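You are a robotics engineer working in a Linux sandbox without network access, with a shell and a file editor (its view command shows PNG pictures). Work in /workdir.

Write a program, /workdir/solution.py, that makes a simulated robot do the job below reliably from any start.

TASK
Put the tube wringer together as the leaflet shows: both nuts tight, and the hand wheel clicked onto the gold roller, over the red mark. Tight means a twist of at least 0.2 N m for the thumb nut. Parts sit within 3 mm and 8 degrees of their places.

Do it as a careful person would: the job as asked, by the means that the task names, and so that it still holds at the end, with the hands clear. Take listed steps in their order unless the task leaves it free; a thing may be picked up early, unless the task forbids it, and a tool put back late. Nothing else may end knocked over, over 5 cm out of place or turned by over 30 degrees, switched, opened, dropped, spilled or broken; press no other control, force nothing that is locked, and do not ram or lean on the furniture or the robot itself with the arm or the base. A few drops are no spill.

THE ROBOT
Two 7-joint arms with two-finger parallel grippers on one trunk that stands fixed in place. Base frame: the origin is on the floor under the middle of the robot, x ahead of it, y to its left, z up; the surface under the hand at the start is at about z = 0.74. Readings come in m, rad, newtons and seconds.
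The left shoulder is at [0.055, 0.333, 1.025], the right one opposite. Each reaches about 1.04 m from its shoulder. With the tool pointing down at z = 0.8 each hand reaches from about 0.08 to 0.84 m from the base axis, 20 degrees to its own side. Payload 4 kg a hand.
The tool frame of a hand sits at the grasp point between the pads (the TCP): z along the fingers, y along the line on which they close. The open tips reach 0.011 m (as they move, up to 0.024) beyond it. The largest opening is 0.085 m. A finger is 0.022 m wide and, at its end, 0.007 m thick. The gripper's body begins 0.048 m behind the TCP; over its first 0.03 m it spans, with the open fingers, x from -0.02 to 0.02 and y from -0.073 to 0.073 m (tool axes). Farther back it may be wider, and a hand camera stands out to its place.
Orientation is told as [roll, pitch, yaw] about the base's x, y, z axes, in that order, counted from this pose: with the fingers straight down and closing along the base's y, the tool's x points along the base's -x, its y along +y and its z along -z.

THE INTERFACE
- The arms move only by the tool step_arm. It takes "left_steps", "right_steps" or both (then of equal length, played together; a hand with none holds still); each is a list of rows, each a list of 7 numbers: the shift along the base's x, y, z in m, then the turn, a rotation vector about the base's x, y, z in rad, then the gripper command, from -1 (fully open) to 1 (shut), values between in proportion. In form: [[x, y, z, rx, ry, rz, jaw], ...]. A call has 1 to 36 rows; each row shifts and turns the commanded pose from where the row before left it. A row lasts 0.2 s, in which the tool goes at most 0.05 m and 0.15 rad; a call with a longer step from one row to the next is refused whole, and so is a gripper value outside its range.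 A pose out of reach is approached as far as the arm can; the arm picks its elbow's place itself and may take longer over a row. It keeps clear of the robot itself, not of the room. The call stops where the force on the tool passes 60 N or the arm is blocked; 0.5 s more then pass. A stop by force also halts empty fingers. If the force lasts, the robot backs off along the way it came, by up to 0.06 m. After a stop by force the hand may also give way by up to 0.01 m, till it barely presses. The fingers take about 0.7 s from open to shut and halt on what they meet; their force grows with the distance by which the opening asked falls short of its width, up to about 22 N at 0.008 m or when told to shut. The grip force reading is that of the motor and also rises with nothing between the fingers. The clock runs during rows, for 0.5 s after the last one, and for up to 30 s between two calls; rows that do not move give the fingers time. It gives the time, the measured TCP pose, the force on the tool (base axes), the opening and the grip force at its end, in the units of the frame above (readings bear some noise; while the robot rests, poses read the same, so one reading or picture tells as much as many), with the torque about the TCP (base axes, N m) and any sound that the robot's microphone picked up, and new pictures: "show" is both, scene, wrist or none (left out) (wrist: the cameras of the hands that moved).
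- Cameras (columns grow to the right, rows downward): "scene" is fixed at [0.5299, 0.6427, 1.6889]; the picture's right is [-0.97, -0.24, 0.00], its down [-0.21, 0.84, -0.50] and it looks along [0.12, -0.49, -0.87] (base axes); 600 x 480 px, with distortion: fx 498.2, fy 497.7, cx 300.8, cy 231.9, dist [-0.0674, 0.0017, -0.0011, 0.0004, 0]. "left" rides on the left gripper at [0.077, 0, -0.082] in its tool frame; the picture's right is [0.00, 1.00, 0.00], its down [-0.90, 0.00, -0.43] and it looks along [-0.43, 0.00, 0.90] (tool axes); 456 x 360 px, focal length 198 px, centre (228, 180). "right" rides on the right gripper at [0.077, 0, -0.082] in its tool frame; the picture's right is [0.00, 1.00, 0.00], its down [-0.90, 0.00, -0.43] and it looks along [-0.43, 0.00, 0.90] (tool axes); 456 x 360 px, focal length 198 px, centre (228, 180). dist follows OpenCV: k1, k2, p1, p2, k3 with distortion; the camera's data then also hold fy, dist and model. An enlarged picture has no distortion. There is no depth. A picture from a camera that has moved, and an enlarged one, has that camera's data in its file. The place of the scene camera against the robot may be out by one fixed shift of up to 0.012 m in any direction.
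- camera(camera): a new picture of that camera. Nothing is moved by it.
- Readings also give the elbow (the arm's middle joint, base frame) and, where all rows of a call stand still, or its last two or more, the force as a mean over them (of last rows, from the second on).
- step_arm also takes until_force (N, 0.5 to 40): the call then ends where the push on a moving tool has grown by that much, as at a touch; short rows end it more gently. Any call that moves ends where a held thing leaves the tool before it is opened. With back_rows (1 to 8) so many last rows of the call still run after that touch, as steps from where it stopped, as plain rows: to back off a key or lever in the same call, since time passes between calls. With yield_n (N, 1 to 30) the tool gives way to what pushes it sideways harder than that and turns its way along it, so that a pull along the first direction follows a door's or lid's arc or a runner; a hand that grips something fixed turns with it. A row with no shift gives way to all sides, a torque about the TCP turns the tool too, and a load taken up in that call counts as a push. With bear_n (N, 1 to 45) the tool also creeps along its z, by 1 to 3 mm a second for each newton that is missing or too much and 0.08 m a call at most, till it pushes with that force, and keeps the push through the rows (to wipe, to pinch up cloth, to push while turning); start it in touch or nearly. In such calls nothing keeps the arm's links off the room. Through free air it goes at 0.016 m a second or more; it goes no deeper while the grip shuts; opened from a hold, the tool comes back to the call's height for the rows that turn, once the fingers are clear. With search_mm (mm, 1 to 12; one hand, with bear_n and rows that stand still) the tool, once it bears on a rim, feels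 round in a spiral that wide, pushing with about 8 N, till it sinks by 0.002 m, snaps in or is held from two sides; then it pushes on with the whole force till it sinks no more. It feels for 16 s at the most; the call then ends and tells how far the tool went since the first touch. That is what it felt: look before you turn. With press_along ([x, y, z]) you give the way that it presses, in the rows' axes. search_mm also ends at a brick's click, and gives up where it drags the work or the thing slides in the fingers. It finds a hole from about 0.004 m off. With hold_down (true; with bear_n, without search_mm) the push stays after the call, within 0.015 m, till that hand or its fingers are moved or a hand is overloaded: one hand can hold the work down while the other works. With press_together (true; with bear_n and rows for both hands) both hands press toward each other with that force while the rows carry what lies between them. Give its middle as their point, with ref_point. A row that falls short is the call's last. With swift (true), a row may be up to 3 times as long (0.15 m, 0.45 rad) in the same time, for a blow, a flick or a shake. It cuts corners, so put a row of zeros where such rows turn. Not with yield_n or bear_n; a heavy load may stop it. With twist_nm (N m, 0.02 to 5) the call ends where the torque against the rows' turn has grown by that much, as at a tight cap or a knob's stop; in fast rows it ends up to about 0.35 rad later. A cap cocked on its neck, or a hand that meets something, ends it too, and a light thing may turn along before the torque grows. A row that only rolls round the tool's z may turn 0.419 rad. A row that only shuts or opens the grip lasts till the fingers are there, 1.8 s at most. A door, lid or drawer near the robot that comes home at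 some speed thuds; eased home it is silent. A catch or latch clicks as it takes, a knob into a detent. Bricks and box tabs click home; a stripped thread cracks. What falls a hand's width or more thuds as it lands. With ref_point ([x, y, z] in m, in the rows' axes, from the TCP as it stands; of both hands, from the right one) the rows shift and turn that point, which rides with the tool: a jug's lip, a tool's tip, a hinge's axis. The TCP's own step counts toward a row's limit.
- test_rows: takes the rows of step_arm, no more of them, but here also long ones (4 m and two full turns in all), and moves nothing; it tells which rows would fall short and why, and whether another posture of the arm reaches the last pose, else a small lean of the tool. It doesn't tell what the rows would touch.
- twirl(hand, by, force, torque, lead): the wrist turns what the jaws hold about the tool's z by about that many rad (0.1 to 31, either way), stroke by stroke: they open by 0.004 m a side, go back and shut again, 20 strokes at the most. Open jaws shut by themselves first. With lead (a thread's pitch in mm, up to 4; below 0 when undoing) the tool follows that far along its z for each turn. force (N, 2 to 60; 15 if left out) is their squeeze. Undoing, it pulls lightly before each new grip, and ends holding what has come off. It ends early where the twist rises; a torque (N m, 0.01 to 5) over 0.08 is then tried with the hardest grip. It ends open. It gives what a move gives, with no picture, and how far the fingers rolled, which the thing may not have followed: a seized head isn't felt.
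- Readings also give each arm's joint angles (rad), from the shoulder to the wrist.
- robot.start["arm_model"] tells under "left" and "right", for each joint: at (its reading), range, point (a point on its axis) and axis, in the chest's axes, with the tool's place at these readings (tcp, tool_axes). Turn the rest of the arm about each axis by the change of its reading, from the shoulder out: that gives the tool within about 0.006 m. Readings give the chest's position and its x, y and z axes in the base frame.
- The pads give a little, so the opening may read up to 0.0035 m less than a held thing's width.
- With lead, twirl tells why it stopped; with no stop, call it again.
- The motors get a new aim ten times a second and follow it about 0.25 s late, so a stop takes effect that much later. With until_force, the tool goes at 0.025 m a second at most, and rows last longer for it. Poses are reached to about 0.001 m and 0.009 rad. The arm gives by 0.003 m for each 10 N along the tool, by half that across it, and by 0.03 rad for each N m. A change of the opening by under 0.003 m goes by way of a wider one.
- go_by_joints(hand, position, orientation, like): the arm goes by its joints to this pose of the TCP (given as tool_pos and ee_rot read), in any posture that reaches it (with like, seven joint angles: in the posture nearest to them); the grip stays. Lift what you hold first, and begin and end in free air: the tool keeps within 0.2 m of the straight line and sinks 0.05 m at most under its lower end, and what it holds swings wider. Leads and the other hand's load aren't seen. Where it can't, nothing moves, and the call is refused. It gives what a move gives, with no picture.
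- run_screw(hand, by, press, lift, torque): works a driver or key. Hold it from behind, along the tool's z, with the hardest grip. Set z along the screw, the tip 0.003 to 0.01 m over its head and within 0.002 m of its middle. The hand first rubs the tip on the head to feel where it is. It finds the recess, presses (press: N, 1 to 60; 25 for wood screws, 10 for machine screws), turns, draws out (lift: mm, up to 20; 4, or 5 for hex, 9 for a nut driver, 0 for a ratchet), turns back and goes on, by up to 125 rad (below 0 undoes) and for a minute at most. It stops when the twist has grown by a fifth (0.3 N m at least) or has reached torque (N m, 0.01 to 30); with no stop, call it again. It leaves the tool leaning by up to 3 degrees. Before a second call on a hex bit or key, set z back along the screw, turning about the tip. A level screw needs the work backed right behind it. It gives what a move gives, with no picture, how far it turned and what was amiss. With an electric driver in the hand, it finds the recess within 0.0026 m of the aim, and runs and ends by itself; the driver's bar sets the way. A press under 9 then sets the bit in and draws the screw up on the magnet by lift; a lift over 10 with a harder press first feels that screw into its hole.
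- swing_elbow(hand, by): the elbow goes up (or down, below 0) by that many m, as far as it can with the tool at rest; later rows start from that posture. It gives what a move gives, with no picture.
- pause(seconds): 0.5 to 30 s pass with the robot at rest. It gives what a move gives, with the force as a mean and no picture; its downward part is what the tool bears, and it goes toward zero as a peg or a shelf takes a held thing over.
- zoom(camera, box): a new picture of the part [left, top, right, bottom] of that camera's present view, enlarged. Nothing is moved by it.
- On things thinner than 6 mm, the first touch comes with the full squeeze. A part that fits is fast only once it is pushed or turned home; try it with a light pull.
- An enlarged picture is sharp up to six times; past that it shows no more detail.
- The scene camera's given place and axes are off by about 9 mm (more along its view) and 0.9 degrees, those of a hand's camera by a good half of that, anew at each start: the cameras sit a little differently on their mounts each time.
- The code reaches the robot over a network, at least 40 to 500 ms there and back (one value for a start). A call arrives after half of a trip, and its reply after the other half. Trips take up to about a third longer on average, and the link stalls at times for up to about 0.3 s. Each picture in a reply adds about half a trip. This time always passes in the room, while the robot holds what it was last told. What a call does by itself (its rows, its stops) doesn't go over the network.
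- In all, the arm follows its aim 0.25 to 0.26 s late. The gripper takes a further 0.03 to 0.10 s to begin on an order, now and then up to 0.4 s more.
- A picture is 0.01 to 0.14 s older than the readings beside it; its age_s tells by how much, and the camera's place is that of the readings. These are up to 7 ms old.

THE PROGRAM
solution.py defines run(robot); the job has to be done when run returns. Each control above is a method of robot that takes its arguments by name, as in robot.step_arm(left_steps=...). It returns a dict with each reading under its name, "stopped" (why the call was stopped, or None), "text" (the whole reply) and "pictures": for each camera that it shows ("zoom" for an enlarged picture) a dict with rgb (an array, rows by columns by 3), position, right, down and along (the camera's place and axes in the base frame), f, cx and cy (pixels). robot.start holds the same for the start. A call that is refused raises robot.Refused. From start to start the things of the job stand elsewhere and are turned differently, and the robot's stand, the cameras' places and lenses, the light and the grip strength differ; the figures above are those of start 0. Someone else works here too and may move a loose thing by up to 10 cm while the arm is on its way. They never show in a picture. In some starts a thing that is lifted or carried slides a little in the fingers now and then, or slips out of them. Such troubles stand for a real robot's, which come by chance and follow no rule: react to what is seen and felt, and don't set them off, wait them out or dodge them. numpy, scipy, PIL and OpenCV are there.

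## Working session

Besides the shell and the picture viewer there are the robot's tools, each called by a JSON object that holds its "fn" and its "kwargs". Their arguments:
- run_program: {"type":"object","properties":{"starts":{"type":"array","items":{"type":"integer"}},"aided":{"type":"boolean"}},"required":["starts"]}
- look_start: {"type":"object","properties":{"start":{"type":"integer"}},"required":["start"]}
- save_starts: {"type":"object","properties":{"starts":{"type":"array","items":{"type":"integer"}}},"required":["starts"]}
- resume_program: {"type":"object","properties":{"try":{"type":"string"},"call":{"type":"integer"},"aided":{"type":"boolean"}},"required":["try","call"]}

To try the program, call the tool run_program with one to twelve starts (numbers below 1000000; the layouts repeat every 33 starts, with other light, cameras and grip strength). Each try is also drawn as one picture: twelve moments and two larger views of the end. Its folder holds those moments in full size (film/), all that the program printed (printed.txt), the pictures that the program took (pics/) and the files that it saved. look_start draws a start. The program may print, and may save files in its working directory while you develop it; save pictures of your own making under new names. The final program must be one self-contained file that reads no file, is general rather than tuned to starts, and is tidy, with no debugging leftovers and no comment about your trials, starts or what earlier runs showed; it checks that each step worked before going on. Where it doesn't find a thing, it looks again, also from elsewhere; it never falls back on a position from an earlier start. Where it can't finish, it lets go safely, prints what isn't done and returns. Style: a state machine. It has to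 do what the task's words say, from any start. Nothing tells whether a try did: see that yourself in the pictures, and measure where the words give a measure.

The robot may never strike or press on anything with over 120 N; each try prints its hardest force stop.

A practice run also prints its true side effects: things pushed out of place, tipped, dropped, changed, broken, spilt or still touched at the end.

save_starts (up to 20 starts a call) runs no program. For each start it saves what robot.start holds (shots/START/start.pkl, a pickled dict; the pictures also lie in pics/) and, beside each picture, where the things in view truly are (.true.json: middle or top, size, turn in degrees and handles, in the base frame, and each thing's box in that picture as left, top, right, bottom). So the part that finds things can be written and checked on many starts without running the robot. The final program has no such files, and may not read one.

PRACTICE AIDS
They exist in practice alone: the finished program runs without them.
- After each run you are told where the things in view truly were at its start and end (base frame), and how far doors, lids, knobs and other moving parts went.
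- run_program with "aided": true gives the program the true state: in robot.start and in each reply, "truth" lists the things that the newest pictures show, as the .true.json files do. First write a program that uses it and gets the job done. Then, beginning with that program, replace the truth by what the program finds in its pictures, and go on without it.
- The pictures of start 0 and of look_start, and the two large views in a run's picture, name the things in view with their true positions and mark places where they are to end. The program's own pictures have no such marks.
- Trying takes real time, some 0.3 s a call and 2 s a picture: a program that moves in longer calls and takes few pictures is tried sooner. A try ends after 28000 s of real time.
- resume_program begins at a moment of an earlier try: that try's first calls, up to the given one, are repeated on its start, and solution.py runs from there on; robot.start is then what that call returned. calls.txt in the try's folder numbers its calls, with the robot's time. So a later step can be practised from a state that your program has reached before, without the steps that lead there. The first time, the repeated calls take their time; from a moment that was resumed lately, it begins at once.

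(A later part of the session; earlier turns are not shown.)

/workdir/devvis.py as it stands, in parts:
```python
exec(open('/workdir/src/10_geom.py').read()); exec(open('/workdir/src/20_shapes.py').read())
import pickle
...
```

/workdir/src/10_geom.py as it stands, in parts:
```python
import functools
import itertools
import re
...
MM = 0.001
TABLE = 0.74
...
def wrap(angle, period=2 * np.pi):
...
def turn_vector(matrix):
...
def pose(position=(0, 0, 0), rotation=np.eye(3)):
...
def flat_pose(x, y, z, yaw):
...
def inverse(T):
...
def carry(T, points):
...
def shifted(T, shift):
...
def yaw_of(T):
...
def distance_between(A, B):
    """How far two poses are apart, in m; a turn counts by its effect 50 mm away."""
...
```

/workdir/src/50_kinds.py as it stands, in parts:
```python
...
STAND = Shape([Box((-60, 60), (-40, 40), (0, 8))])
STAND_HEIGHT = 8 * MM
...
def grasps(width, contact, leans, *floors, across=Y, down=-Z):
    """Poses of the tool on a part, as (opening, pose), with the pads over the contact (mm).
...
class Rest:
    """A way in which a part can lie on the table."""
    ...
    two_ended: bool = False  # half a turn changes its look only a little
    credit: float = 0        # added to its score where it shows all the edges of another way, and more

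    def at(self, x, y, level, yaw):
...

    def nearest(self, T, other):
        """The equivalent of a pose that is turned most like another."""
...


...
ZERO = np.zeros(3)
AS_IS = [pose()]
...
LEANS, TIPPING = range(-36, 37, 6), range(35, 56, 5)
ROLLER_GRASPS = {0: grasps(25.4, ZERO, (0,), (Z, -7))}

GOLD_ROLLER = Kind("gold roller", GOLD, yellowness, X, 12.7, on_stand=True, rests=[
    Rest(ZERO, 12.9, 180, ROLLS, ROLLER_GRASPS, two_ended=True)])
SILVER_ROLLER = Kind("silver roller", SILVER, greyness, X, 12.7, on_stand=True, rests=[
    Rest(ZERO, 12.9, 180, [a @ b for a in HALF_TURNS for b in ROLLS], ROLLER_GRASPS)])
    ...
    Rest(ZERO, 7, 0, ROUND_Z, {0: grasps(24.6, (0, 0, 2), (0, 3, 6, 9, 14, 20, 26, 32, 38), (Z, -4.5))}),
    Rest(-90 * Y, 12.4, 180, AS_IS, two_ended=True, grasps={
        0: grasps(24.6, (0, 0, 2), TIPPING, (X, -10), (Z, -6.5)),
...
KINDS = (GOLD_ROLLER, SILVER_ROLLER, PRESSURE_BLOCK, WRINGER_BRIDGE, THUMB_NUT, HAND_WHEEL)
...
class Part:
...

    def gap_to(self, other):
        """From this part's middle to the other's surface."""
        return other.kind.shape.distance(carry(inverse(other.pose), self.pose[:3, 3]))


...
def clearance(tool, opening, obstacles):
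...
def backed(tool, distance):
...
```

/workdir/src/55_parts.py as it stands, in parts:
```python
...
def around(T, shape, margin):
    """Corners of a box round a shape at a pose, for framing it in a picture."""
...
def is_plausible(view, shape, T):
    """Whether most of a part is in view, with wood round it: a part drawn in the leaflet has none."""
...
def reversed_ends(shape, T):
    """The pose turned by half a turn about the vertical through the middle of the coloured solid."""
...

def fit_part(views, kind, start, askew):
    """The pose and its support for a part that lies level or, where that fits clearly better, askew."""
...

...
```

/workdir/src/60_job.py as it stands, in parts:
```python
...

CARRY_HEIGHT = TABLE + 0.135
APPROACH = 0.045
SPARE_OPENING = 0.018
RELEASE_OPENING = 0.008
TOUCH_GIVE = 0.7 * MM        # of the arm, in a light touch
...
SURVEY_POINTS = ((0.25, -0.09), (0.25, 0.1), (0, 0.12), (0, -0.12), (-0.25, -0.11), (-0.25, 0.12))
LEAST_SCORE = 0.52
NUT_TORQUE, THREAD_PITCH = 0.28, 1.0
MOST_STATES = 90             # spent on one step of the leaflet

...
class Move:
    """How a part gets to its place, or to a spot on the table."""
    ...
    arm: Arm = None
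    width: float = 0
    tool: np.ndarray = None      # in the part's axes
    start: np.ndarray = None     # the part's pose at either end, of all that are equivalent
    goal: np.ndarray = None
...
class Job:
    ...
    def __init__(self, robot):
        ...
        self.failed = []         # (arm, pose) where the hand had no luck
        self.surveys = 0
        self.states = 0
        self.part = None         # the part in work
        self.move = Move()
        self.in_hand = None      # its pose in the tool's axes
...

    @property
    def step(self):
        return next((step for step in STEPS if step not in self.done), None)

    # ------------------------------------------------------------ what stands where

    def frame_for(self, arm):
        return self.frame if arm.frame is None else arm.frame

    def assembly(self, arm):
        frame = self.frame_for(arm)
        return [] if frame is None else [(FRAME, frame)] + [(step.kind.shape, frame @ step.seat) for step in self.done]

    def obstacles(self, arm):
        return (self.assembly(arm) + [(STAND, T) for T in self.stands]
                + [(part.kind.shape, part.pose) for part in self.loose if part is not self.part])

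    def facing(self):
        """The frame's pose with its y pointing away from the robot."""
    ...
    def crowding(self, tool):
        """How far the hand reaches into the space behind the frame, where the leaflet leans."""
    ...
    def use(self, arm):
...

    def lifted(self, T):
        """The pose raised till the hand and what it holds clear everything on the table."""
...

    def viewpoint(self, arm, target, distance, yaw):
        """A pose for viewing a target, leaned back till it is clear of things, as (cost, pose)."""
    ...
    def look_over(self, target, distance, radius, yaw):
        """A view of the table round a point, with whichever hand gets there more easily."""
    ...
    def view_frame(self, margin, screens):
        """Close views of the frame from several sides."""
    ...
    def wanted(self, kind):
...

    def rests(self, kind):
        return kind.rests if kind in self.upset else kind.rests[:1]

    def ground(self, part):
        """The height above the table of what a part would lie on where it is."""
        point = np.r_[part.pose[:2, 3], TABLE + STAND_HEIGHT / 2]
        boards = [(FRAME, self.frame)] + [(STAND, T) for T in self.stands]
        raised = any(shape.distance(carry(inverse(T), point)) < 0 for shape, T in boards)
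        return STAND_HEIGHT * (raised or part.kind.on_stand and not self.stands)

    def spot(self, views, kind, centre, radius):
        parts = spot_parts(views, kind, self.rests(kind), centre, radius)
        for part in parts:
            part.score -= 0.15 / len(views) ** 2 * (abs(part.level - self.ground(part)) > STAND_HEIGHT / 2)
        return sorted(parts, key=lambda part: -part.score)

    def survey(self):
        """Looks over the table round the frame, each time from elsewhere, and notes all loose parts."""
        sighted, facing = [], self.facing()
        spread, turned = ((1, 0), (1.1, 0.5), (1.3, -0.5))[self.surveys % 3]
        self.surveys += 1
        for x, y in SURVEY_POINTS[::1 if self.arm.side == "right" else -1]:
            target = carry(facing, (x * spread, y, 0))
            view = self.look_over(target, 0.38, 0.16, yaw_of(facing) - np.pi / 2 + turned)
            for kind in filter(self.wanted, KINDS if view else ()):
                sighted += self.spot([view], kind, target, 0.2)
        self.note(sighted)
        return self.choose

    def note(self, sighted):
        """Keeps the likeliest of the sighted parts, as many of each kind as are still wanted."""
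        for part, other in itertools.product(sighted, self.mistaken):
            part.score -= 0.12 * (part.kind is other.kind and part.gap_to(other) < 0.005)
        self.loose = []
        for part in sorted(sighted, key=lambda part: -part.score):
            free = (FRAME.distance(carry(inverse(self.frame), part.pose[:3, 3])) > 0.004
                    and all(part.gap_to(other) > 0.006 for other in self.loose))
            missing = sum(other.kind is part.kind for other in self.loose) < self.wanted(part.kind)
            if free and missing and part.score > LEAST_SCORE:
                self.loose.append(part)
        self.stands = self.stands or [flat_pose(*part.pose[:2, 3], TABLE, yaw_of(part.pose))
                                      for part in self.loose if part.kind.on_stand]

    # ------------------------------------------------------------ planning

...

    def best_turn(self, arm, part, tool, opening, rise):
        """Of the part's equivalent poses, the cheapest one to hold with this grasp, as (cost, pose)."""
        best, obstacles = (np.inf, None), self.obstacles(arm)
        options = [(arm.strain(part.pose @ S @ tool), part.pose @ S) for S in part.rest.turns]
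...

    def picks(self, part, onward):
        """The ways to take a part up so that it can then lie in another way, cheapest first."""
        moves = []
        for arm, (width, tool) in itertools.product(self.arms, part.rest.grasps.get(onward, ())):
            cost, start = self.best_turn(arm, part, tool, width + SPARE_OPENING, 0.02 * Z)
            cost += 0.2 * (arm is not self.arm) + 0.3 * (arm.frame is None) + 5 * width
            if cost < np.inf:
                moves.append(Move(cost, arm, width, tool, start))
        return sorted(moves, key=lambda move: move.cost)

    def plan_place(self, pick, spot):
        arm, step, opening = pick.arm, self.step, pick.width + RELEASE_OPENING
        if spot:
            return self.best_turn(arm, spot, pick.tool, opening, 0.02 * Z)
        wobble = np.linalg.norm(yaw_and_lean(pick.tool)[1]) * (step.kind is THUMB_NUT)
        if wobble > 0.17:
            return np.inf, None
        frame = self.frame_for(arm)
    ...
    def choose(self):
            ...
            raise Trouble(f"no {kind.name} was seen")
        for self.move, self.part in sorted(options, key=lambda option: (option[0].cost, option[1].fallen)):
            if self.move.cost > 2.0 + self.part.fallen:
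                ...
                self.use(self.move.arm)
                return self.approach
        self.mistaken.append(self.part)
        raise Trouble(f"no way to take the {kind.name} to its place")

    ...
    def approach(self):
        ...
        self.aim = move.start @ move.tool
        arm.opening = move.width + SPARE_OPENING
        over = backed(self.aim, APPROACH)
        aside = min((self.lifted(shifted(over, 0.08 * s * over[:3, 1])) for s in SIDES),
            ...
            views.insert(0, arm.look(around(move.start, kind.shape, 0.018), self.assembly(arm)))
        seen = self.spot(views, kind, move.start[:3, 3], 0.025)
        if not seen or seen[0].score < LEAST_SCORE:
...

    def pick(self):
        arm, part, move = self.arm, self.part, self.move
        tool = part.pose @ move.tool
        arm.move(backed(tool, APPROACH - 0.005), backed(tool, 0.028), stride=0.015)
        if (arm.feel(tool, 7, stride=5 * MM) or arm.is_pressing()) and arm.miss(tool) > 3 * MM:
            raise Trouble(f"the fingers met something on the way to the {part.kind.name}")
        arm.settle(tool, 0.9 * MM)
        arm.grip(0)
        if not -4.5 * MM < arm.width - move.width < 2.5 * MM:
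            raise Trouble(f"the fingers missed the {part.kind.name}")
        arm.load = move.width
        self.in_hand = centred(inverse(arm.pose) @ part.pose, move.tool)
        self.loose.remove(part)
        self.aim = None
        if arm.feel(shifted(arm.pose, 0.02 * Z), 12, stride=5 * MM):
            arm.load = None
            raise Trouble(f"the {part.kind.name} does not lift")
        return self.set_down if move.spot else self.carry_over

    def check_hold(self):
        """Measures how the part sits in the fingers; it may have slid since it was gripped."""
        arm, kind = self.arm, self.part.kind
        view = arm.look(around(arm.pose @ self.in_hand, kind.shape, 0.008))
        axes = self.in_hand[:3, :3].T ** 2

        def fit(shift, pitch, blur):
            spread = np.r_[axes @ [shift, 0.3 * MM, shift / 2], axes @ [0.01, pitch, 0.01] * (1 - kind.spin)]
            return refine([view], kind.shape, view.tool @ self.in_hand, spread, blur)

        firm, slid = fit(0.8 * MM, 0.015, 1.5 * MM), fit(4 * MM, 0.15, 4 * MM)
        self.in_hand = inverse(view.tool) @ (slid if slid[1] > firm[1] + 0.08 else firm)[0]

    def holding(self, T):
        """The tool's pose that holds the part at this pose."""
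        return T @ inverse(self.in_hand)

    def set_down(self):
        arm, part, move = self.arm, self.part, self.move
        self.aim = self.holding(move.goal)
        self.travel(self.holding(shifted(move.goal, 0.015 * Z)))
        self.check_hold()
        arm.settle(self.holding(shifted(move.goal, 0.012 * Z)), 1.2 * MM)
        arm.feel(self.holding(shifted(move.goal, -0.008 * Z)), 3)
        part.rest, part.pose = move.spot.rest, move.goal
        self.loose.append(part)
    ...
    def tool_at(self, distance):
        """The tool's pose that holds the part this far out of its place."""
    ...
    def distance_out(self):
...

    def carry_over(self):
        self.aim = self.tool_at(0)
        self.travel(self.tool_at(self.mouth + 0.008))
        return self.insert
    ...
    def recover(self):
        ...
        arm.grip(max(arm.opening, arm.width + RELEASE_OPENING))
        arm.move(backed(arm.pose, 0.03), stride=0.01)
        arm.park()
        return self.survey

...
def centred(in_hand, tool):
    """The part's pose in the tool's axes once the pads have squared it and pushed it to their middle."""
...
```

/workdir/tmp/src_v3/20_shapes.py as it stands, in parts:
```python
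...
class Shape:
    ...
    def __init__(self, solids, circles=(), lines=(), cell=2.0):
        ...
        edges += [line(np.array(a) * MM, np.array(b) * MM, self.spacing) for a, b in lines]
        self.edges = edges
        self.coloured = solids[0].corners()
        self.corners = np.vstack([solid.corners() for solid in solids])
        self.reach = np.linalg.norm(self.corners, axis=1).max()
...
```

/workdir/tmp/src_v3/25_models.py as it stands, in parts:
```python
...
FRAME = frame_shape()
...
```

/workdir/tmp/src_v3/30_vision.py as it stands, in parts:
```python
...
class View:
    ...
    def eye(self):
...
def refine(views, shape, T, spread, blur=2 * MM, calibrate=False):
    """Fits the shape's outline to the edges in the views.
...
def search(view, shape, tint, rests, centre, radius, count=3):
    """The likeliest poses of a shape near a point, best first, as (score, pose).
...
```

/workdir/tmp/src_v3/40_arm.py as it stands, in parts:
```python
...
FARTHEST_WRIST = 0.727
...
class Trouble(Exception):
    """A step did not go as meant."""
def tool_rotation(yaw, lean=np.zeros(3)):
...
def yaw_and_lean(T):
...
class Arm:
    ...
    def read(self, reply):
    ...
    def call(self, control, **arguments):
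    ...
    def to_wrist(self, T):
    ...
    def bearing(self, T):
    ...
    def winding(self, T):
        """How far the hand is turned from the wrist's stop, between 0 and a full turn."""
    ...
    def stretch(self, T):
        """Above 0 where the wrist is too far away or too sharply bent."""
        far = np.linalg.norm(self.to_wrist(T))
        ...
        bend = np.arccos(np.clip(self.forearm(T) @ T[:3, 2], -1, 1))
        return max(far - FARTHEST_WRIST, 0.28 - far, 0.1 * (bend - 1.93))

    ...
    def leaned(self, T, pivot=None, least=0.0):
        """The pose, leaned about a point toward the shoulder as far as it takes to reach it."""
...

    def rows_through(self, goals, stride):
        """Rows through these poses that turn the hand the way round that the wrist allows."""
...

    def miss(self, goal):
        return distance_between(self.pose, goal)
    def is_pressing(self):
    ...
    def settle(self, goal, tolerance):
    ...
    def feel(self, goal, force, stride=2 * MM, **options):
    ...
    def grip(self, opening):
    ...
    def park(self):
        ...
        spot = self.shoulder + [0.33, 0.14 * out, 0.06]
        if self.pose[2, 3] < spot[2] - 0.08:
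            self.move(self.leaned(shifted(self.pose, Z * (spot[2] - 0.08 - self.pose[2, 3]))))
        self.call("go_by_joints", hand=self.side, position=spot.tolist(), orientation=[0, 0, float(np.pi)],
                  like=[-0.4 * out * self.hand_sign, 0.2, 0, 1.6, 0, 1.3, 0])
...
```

View /workdir/tmp/a.png

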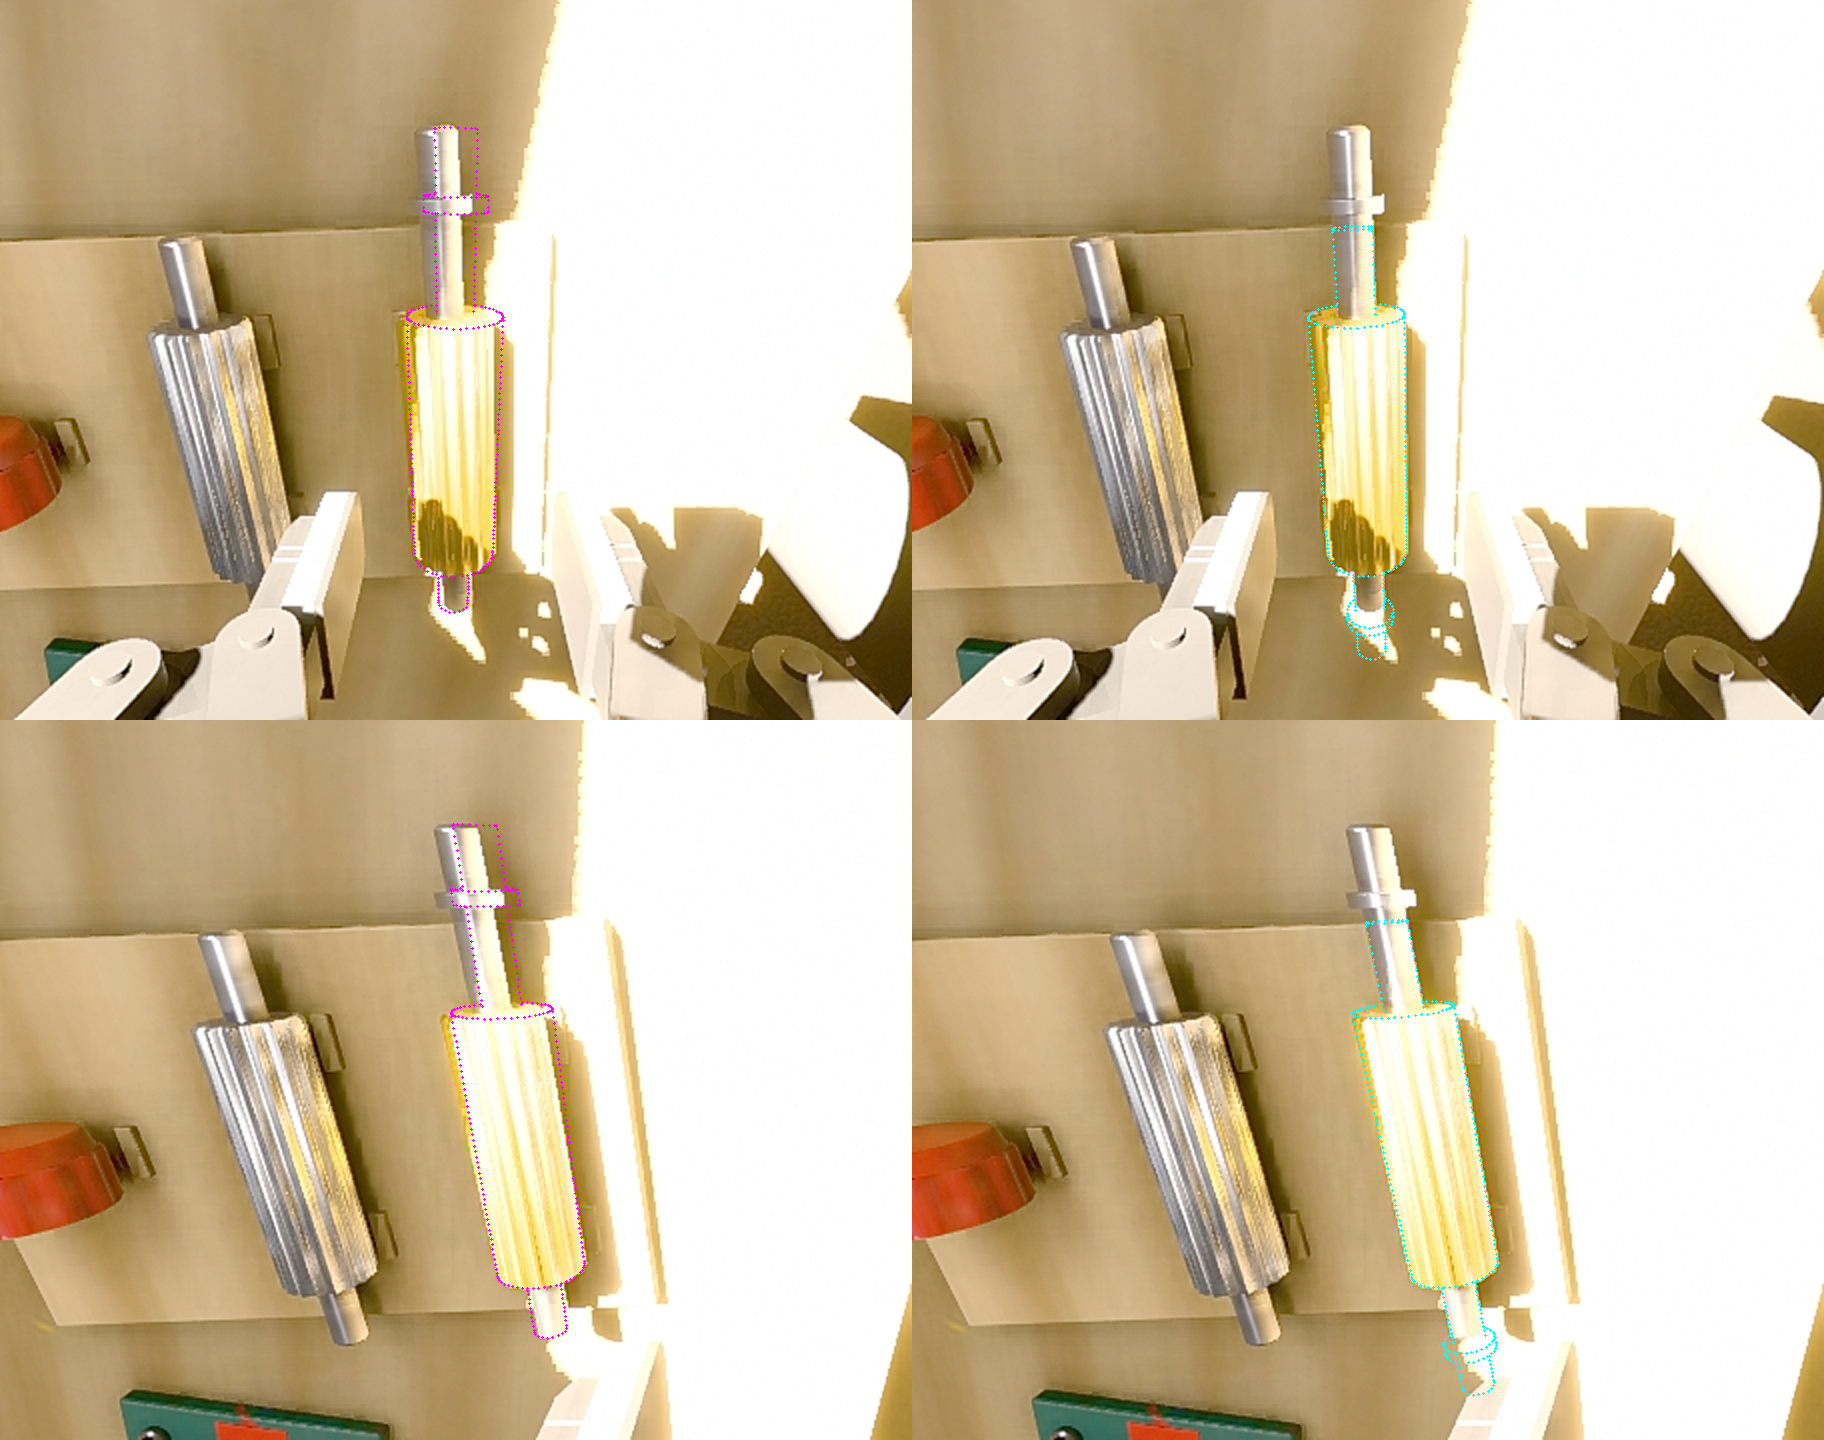

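```bash
cd /workdir && python3 - <<'E'
def edit(p,*pairs):
    s=open(p).read()
    for a,b in pairs:
        if isinstance(a,tuple):
            i=s.index(a[0]); k=s.index(a[1],i) if a[1] else len(s); s=s[:i]+b+s[k:]
        else:
            assert s.count(a)==1,(p,a,s.count(a)); s=s.replace(a,b)
    open(p,'w').write(s)

edit('src/10_geom.py',("import functools\n","import contextlib\nimport functools\n"))
edit('src/20_shapes.py',("        self.edges = edges\n","        self.edges = edges\n        self.points = np.vstack([P for P, _ in edges])\n"))
edit('src/55_parts.py',(('def fit_part(',None),'''def fit_part(views, kind, rest, start, askew):
    """The best (pose, support) near a start: level or, where that fits clearly better, askew; either way round."""
    shape, fits = kind.shape, []
    up, tilts = np.abs(start[2, :3]), 1 - kind.spin
    for _ in range(3 if rest.two_ended else 1):
        level = refine(views, shape, start, np.r_[5 * MM * (1 - up), 0.2 * up * tilts], 1.5 * shape.cell)
        fits.append(level)
        if askew:
            T, support = refine(views, shape, start, np.r_[[5 * MM] * 3, 0.2 * tilts], 4 * MM)
            fits.append((T, support - 0.05))
        start = reversed_ends(shape, level[0])
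    return max(fits, key=lambda fit: fit[1])


def spot_parts(views, kind, rests, centre, radius, layers, askew):
    """Parts of a kind that the first view shows near a point, fitted to all views.

    layers: groups of heights above the table on which a part may lie; each group is searched at its first.
    """
    view, shape, found, parts = views[0], kind.shape, [], []
    for rest, levels in itertools.product(rests, layers):
        count = int(np.ceil(np.radians(rest.period) * shape.reach / (3.5 * shape.cell))) or 1
        poses = [rest.at(0, 0, levels[0], np.radians(rest.period) * k / count) for k in range(count)]
        found += [(match, T, rest, levels) for match, T in search(view, shape, kind.tint, poses, centre, radius)]
    for match, T, rest, levels in sorted(found, key=lambda entry: -entry[0])[:8]:
        for level in levels if match > 0.3 else ():
            along_sight = (T[:3, 3] - view.eye) * (level - levels[0]) / (T[2, 3] - view.eye[2])
            fitted, support = fit_part(views, kind, rest, shifted(T, along_sight), askew)
            if is_plausible(view, shape, fitted):
                parts.append(Part(kind, rest, fitted, (match + support) / 2 + rest.credit))
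    return parts
'''))
edit('src/50_kinds.py',
("    Rest(-90 * Y, 12.4, 180, AS_IS, two_ended=True, grasps={","    Rest(-90 * Y, 12.4, 180, AS_IS, two_ended=True, credit=0.06, grasps={"),
("    credit: float = 0        # added to its score where it shows all the edges of another way, and more","    credit: float = 0        # added to its score, where many of its edges are faint"),
("ROLLER_GRASPS = {0: grasps(25.4, ZERO, (0,), (Z, -7))}","ROLLER_GRASPS = {0: [grasp for x in (0, -20, 20) for grasp in grasps(25.4, X * x, (0,), (Z, -7))]}"),
('''    def gap_to(self, other):
        """From this part's middle to the other's surface."""
        return other.kind.shape.distance(carry(inverse(other.pose), self.pose[:3, 3]))
''','''    @property
    def perched(self):
        return self.level > 2 * STAND_HEIGHT

    def gap_to(self, other):
        """From this part's middle to the other's surface."""
        return other.kind.shape.distance(carry(inverse(other.pose), self.pose[:3, 3]))

    def could_lie_among(self, things):
        """Whether it is none of these things and sinks into none and, if perched, rests on one."""
        own = self.kind.shape
        between = [(shape, inverse(T) @ self.pose) for shape, T in things]
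        if any(shape is own and np.linalg.norm(T[:3, 3]) < 0.008 for shape, T in between):
            return False
        gap = min(shape.distance(carry(T, own.points)).min() for shape, T in between)
        back = min(own.distance(carry(inverse(T), shape.points)).min() for shape, T in between)
        return gap > -0.004 and (not self.perched or min(gap, back) < 0.004)
'''))
edit('src/40_arm.py',
('''        return max(far - FARTHEST_WRIST, 0.28 - far, 0.1 * (bend - 1.93))''',
'''        x, y, _ = self.to_wrist(T)
        to_chest = np.hypot(x, max(abs(y + self.shoulder[1]) - abs(self.shoulder[1]), 0))
        return max(far - FARTHEST_WRIST, 0.28 - far, 0.17 - to_chest, 0.1 * (bend - 1.93))'''),
('"""Above 0 where the wrist is too far away or too sharply bent."""','"""Above 0 where the wrist is too far away, too near the trunk or too sharply bent."""'),
(('    def rows_through(','    def miss('),'''    def poses_through(self, goals, stride):
        """A way through these poses that turns the hand the way round that the wrist allows."""
        poses = [self.pose]
        yaw, lean = yaw_and_lean(self.pose)
        wound = self.bearing(self.pose) + np.pi - self.hand_sign * self.joints[6]
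        yaw = wound + wrap(yaw - wound)
        for goal in goals:
            goal_yaw, goal_lean = yaw_and_lean(goal)
            change = wrap(goal_yaw - yaw)
            if abs(change) > 0.1:
                wound = self.bearing(goal) + self.winding(goal)
                change = wound + wrap(goal_yaw - wound) - yaw
            here, shift = poses[-1][:3, 3], (goal - poses[-1])[:3, 3]
            n = 1 + int(max(np.linalg.norm(shift) / stride, np.hypot(change, np.linalg.norm(goal_lean - lean)) / 0.125))
            poses += [pose(here + shift * k, tool_rotation(yaw + change * k, lean + (goal_lean - lean) * k))
                      for k in np.arange(1, n + 1) / n]
            yaw, lean = yaw + change, goal_lean
        return poses

    def rows_through(self, goals, stride):
        poses = self.poses_through(goals, stride)
        return [np.r_[(b - a)[:3, 3], turn_vector(b[:3, :3] @ a[:3, :3].T)] for a, b in zip(poses, poses[1:])]

'''),
(('        if self.pose[2, 3] < spot[2] - 0.08:','        self.call("go_by_joints"'),'''        if self.pose[2, 3] < spot[2] - 0.1:
            with contextlib.suppress(Trouble):
                self.move(self.leaned(shifted(self.pose, Z * (spot[2] - 0.08 - self.pose[2, 3]))))
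        if self.pose[2, 3] < spot[2] - 0.14:
            self.move(pose(spot, tool_rotation(np.pi)), stride=0.02)
'''))
edit('src/60_job.py',
("CARRY_HEIGHT = TABLE + 0.135\n","HIGH, LOW = 0.14, 0.055      # heights over the table that clear the wringer, and the loose parts\n"),
("SPARE_OPENING = 0.018\n","SPARE_OPENING, TIGHT_OPENING = 0.018, 0.007\n"),
("    width: float = 0\n","    width: float = 0\n    opening: float = 0           # of the fingers on their way to the part\n"),
(('    def obstacles(','    def facing('),'''    def obstacles(self, arm, loose=True):
        return (self.assembly(arm) + [(STAND, T) for T in self.stands]
                + [(part.kind.shape, part.pose) for part in self.loose if loose and part is not self.part])

'''),
(('    def lifted(','    def viewpoint('),'''    def lifted(self, T, height=HIGH):
        """The pose raised till the hand and what it holds are this high over the table."""
        points = np.array([[0, 0, 0.026], [0.11, 0, -0.065]])
        if self.arm.load is not None:
            points = np.vstack([points, carry(self.in_hand, self.part.kind.shape.corners)])
        for _ in range(2):
            T = self.arm.leaned(shifted(T, Z * max(TABLE + height - carry(T, points)[:, 2].min(), 0)))
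        return T

    def travel(self, goal):
        """Up, across and down."""
        arm = self.arm
        arm.move(*([goal] if arm.miss(goal) < 0.012 else [self.lifted(arm.pose), self.lifted(goal), goal]))

    def is_clear_of_wringer(self, T):
        things, middle = self.assembly(self.arm), carry(T, self.in_hand[:3, 3])
        gap = min(shape.distance(carry(inverse(place), middle)) for shape, place in things) - self.part.kind.shape.reach
        return min(gap, clearance(T, self.arm.load, things)) > 0.015 and not self.crowding(T)

    def convey(self, goal):
        """Carries the part gently, and low till it nears the wringer, so that it can't fall far."""
        arm = self.arm
        low = [self.lifted(arm.pose, LOW), self.lifted(goal, LOW)]
        way = [T for T in arm.poses_through(low, 0.01) if T[2, 3] > min(low[0][2, 3], low[1][2, 3]) - MM]
        clear = list(itertools.takewhile(self.is_clear_of_wringer, way))
        if len(clear) < len(way):
            low = [low[0], clear[-1]] if clear else [low[0]]
            low += [self.lifted(low[-1]), self.lifted(goal)]
        arm.move(*low, goal, stride=0.02)

'''),
(('    def rests(','    # ------------------------------------------------------------ planning'),'''    def ground(self, part):
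        """The height above the table of what a part would lie on where it is."""
        point = np.r_[part.pose[:2, 3], TABLE + STAND_HEIGHT / 2]
        boards = [(FRAME, self.frame)] + [(STAND, T) for T in self.stands]
        raised = any(shape.distance(carry(inverse(T), point)) < 0 for shape, T in boards)
        return STAND_HEIGHT * (raised or part.kind.on_stand and not self.stands)

    def spot(self, views, kind, centre, radius, heights=()):
        """The parts of a kind that the views show on the table, or else at about these heights, best first."""
        upset = kind in self.upset
        layers = [(h, h - 7 * MM, h + 7 * MM) for h in heights] or [(0, STAND_HEIGHT)[::-1 if kind.on_stand else 1]]
        parts = spot_parts(views, kind, kind.rests[:None if upset else 1], centre, radius, layers, upset and views[1:])
        for part in parts:
            misplaced = not part.perched and abs(part.level - self.ground(part)) > 0.6 * STAND_HEIGHT
            part.score -= 0.15 / len(views) ** 2 * misplaced
        return sorted((part for part in parts if part.could_lie_among(self.assembly(self.arm))),
                      key=lambda part: -part.score)

    def survey(self):
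        """Looks over the table round the frame, each time from elsewhere, and notes all loose parts."""
        sighted, facing = [], self.facing()
        spread, turned = ((1, 0), (1.1, 0.5), (1.3, -0.5))[self.surveys % 3]
        self.surveys += 1
        for x, y in SURVEY_POINTS[::1 if self.arm.side == "right" else -1]:
            target = carry(facing, (x * spread, y, 0))
            view = self.look_over(target, 0.38, 0.16, yaw_of(facing) - np.pi / 2 + turned)
            for kind in filter(self.wanted, KINDS if view else ()):
                sighted += self.spot([view], kind, target, 0.2)
        self.note(sighted)
        return self.search_frame if self.step.kind in self.upset else self.choose

    def search_frame(self):
        """A part that has fallen may also lie on the wringer, or in its place."""
        self.use(min(self.arms, key=lambda arm: np.linalg.norm(self.frame[:3, 3] - arm.shoulder)))
        views, sighted = self.view_frame(0.015, self.assembly(self.arm)), list(self.loose)
        for first in self.surveys % 2, self.surveys % 2 + 2:
            sighted += self.spot(views[first:] + views[:first], self.step.kind, self.frame[:3, 3], 0.12,
                                 np.arange(STAND_HEIGHT, 0.12, 0.02))
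        self.note(sighted)
        return self.choose

    def note(self, sighted):
        """Keeps the likeliest of the sighted parts, as many of each kind as are still wanted."""
        def trust(part):
            return part.score - 0.1 * sum(part.kind is other.kind and part.gap_to(other) < 0.005
                                          for other in self.mistaken)

        self.loose = []
        for part in sorted(sighted, key=trust, reverse=True):
            missing = sum(other.kind is part.kind for other in self.loose) < self.wanted(part.kind)
            if missing and trust(part) > LEAST_SCORE and all(part.gap_to(other) > 0.006 for other in self.loose):
                self.loose.append(part)
        self.stands = self.stands or [flat_pose(*part.pose[:2, 3], TABLE, yaw_of(part.pose))
                                      for part in self.loose if part.kind.on_stand]

'''),
('''    def best_turn(self, arm, part, tool, opening, rise):''','''    def best_turn(self, arm, part, tool, opening, rise, loose=True):'''),
("best, obstacles = (np.inf, None), self.obstacles(arm)","best, obstacles = (np.inf, None), self.obstacles(arm, loose)"),
(('    def picks(','    def plan_place('),'''    def picks(self, part, onward):
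        """The ways to take a part up so that it can then lie in another way, cheapest first.

        Where there is no room, the fingers are opened less and, at the last, may brush other loose parts.
        """
        moves = []
        for spare, loose in (SPARE_OPENING, True), (TIGHT_OPENING, True), (TIGHT_OPENING, False):
            for arm, (width, tool) in itertools.product(self.arms, () if moves else part.rest.grasps.get(onward, ())):
                cost, start = self.best_turn(arm, part, tool, width + spare, 0.02 * Z, loose)
                cost += 0.2 * (arm is not self.arm) + 0.3 * (arm.frame is None) + 5 * width + 2 * (not loose)
                if part.kind in (GOLD_ROLLER, SILVER_ROLLER):
                    cost += 150 * abs(tool[0, 3])
                if cost < np.inf:
                    moves.append(Move(cost, arm, width, width + spare, tool, start))
        return sorted(moves, key=lambda move: move.cost)

'''),
("key=lambda option: (option[0].cost, option[1].fallen)):","key=lambda option: (not option[1].perched, option[0].cost)):"),
('''                return self.approach
        self.mistaken.append(self.part)
''','''                return self.approach
            self.mistaken.append(self.part)
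'''),
("        arm.opening = move.width + SPARE_OPENING\n","        arm.opening = move.opening\n"),
(("        seen = self.spot(views, kind, move.start","    def pick("),'''        heights = part.level + np.array([0, -0.02, 0.02]) if part.perched else ()
        seen = self.spot(views, kind, move.start[:3, 3], 0.025, heights)
        if not seen or seen[0].score < LEAST_SCORE:
            self.aim = None
            self.mistaken.append(part)
            raise Trouble(f"the {kind.name} is not where it was seen")
        expected = part.rest
        part.rest, part.pose = seen[0].rest, seen[0].rest.nearest(seen[0].pose, move.start)
        tool = part.pose @ move.tool
        off = distance_between(tool, self.aim)
        blocked = clearance(tool, arm.opening, self.obstacles(arm)) < 0 or arm.stretch(tool) > 0.003
        self.looks += 1
        if part.rest is not expected or off > (0.002 if blocked and self.looks < 4 else 0.01):
            return self.choose if self.looks < 7 else self.recover
        return self.pick

'''),
("        self.surveys = 0\n        self.states = 0\n","        self.surveys = 0\n        self.states = 0          # spent on this step\n        self.looks = 0           # at a part, since the last pick or survey\n"),
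("        self.surveys += 1\n","        self.surveys, self.looks = self.surveys + 1, 0\n"),
(("    def pick(","    def holding("),'''    def pick(self):
        arm, part, move = self.arm, self.part, self.move
        tool = part.pose @ move.tool
        self.mistaken.append(part)
        arm.move(backed(tool, APPROACH - 0.005), backed(tool, 0.028), stride=0.015)
        if (arm.feel(tool, 7, stride=5 * MM) or arm.is_pressing()) and arm.miss(tool) > 3 * MM:
            raise Trouble(f"the fingers met something on the way to the {part.kind.name}")
        arm.settle(tool, 0.9 * MM)
        arm.grip(0)
        if not -4.5 * MM < arm.width - move.width < 2.5 * MM:
            raise Trouble(f"the fingers missed the {part.kind.name}")
        arm.load = move.width
        self.in_hand = centred(inverse(arm.pose) @ part.pose, move.tool)
        self.mistaken.pop()
        self.loose.remove(part)
        self.aim, self.looks = None, 0
        if self.is_entered():
            move.goal = part.pose
            return self.insert
        if arm.feel(shifted(arm.pose, 0.02 * Z), 15, stride=5 * MM):
            arm.load = None
            self.mistaken.append(part)
            raise Trouble(f"the {part.kind.name} does not lift")
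        return self.set_down if move.spot else self.carry_over

    def check_hold(self):
        """Measures how the part sits in the fingers, where it may have slid; tells if it is the right way round."""
        arm, kind = self.arm, self.part.kind
        view = arm.look(around(arm.pose @ self.in_hand, kind.shape, 0.008))
        axes = self.in_hand[:3, :3].T ** 2

        def fit(start, shift, pitch, blur):
            spread = np.r_[axes @ [shift, 0.3 * MM, shift / 2], axes @ [0.01, pitch, 0.01] * (1 - kind.spin)]
            return refine([view], kind.shape, start, spread, blur)

        firm, slid = (fit(view.tool @ self.in_hand, *freedom) for freedom in (FIRM_HOLD, LOOSE_HOLD))
        T, support = slid if slid[1] > firm[1] + 0.08 else firm
        self.in_hand = inverse(view.tool) @ T
        return not kind.rests[0].two_ended or fit(reversed_ends(kind.shape, T), *FIRM_HOLD)[1] < support + 0.06

'''),
("LEAST_SCORE = 0.52\n","LEAST_SCORE = 0.52\nFIRM_HOLD, LOOSE_HOLD = (0.8 * MM, 0.015, 1.5 * MM), (4 * MM, 0.15, 4 * MM)     # shift, pitch, blur\n"),
("self.travel(self.holding(shifted(move.goal, 0.015 * Z)))","self.convey(self.holding(shifted(move.goal, 0.015 * Z)))"),
("self.travel(self.tool_at(self.mouth + 0.008))","self.convey(self.tool_at(self.mouth + 0.008))"),
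('''    def carry_over(self):''','''    def is_entered(self):
        """Whether the held part is already on its way in."""
        held, distance = self.arm.pose @ self.in_hand, (self.arm.pose @ self.in_hand - self.seat)[:3, 3] @ self.out
        meant = shifted(self.step.kind.rests[0].nearest(self.seat, held), self.out * distance)
        return distance < self.mouth - 2 * MM and distance_between(held, meant) < 5 * MM

    def carry_over(self):'''),
('''            self.check_hold()
            arm.move(self.tool_at(self.mouth + 0.002), stride=0.01)
            arm.settle(self.tool_at(self.mouth + 0.002), 0.7 * MM)
''','''            if not self.is_entered():
                if not self.check_hold():
                    raise Trouble(f"the {step.kind.name} is the wrong way round")
                arm.move(self.tool_at(self.mouth + 0.002), stride=0.01)
                arm.settle(self.tool_at(self.mouth + 0.002), 0.7 * MM)
'''),
('''        arm.move(backed(arm.pose, 0.03), stride=0.01)
        arm.park()
        return self.survey''','''        with contextlib.suppress(Trouble):
            arm.move(backed(arm.pose, 0.03), stride=0.01)
        arm.park()
        return self.survey'''),
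)
edit('src/60_job.py',("held, distance = self.arm.pose @ self.in_hand, (self.arm.pose @ self.in_hand - self.seat)[:3, 3] @ self.out","held, distance = self.arm.pose @ self.in_hand, self.distance_out()"))
E
sed -n '/def recover/,/def finish/p' src/60_job.py
```

```text
    def recover(self):
        """Frees the hand, putting down what it holds, and then looks where everything lies."""
        arm = self.arm
        if self.frame is None or arm.frame is None and not any(other.frame is not None for other in self.arms):
            self.frame = None
            return self.start
        if self.aim is not None:
            self.failed.append((arm, self.aim))
            self.aim = None
        if arm.load is not None:
            return self.put_back
        self.upset.append(self.step.kind)
        arm.grip(max(arm.opening, arm.width + RELEASE_OPENING))
        with contextlib.suppress(Trouble):
            arm.move(backed(arm.pose, 0.03), stride=0.01)
        arm.park()
        return self.survey

    def put_back(self):
        arm, part, move = self.arm, self.part, self.move
        arm.move(shifted(arm.pose, self.out * 0.005), stride=0.01)
        for spot in itertools.chain(*self.free_spots(part, part.rest)):
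            cost, move.goal = self.plan_place(move, spot)
            if cost < 1.5:
                move.spot = spot
                return self.set_down
        raise Trouble(f"no room to put the {part.kind.name} down")

    def finish(self):
```

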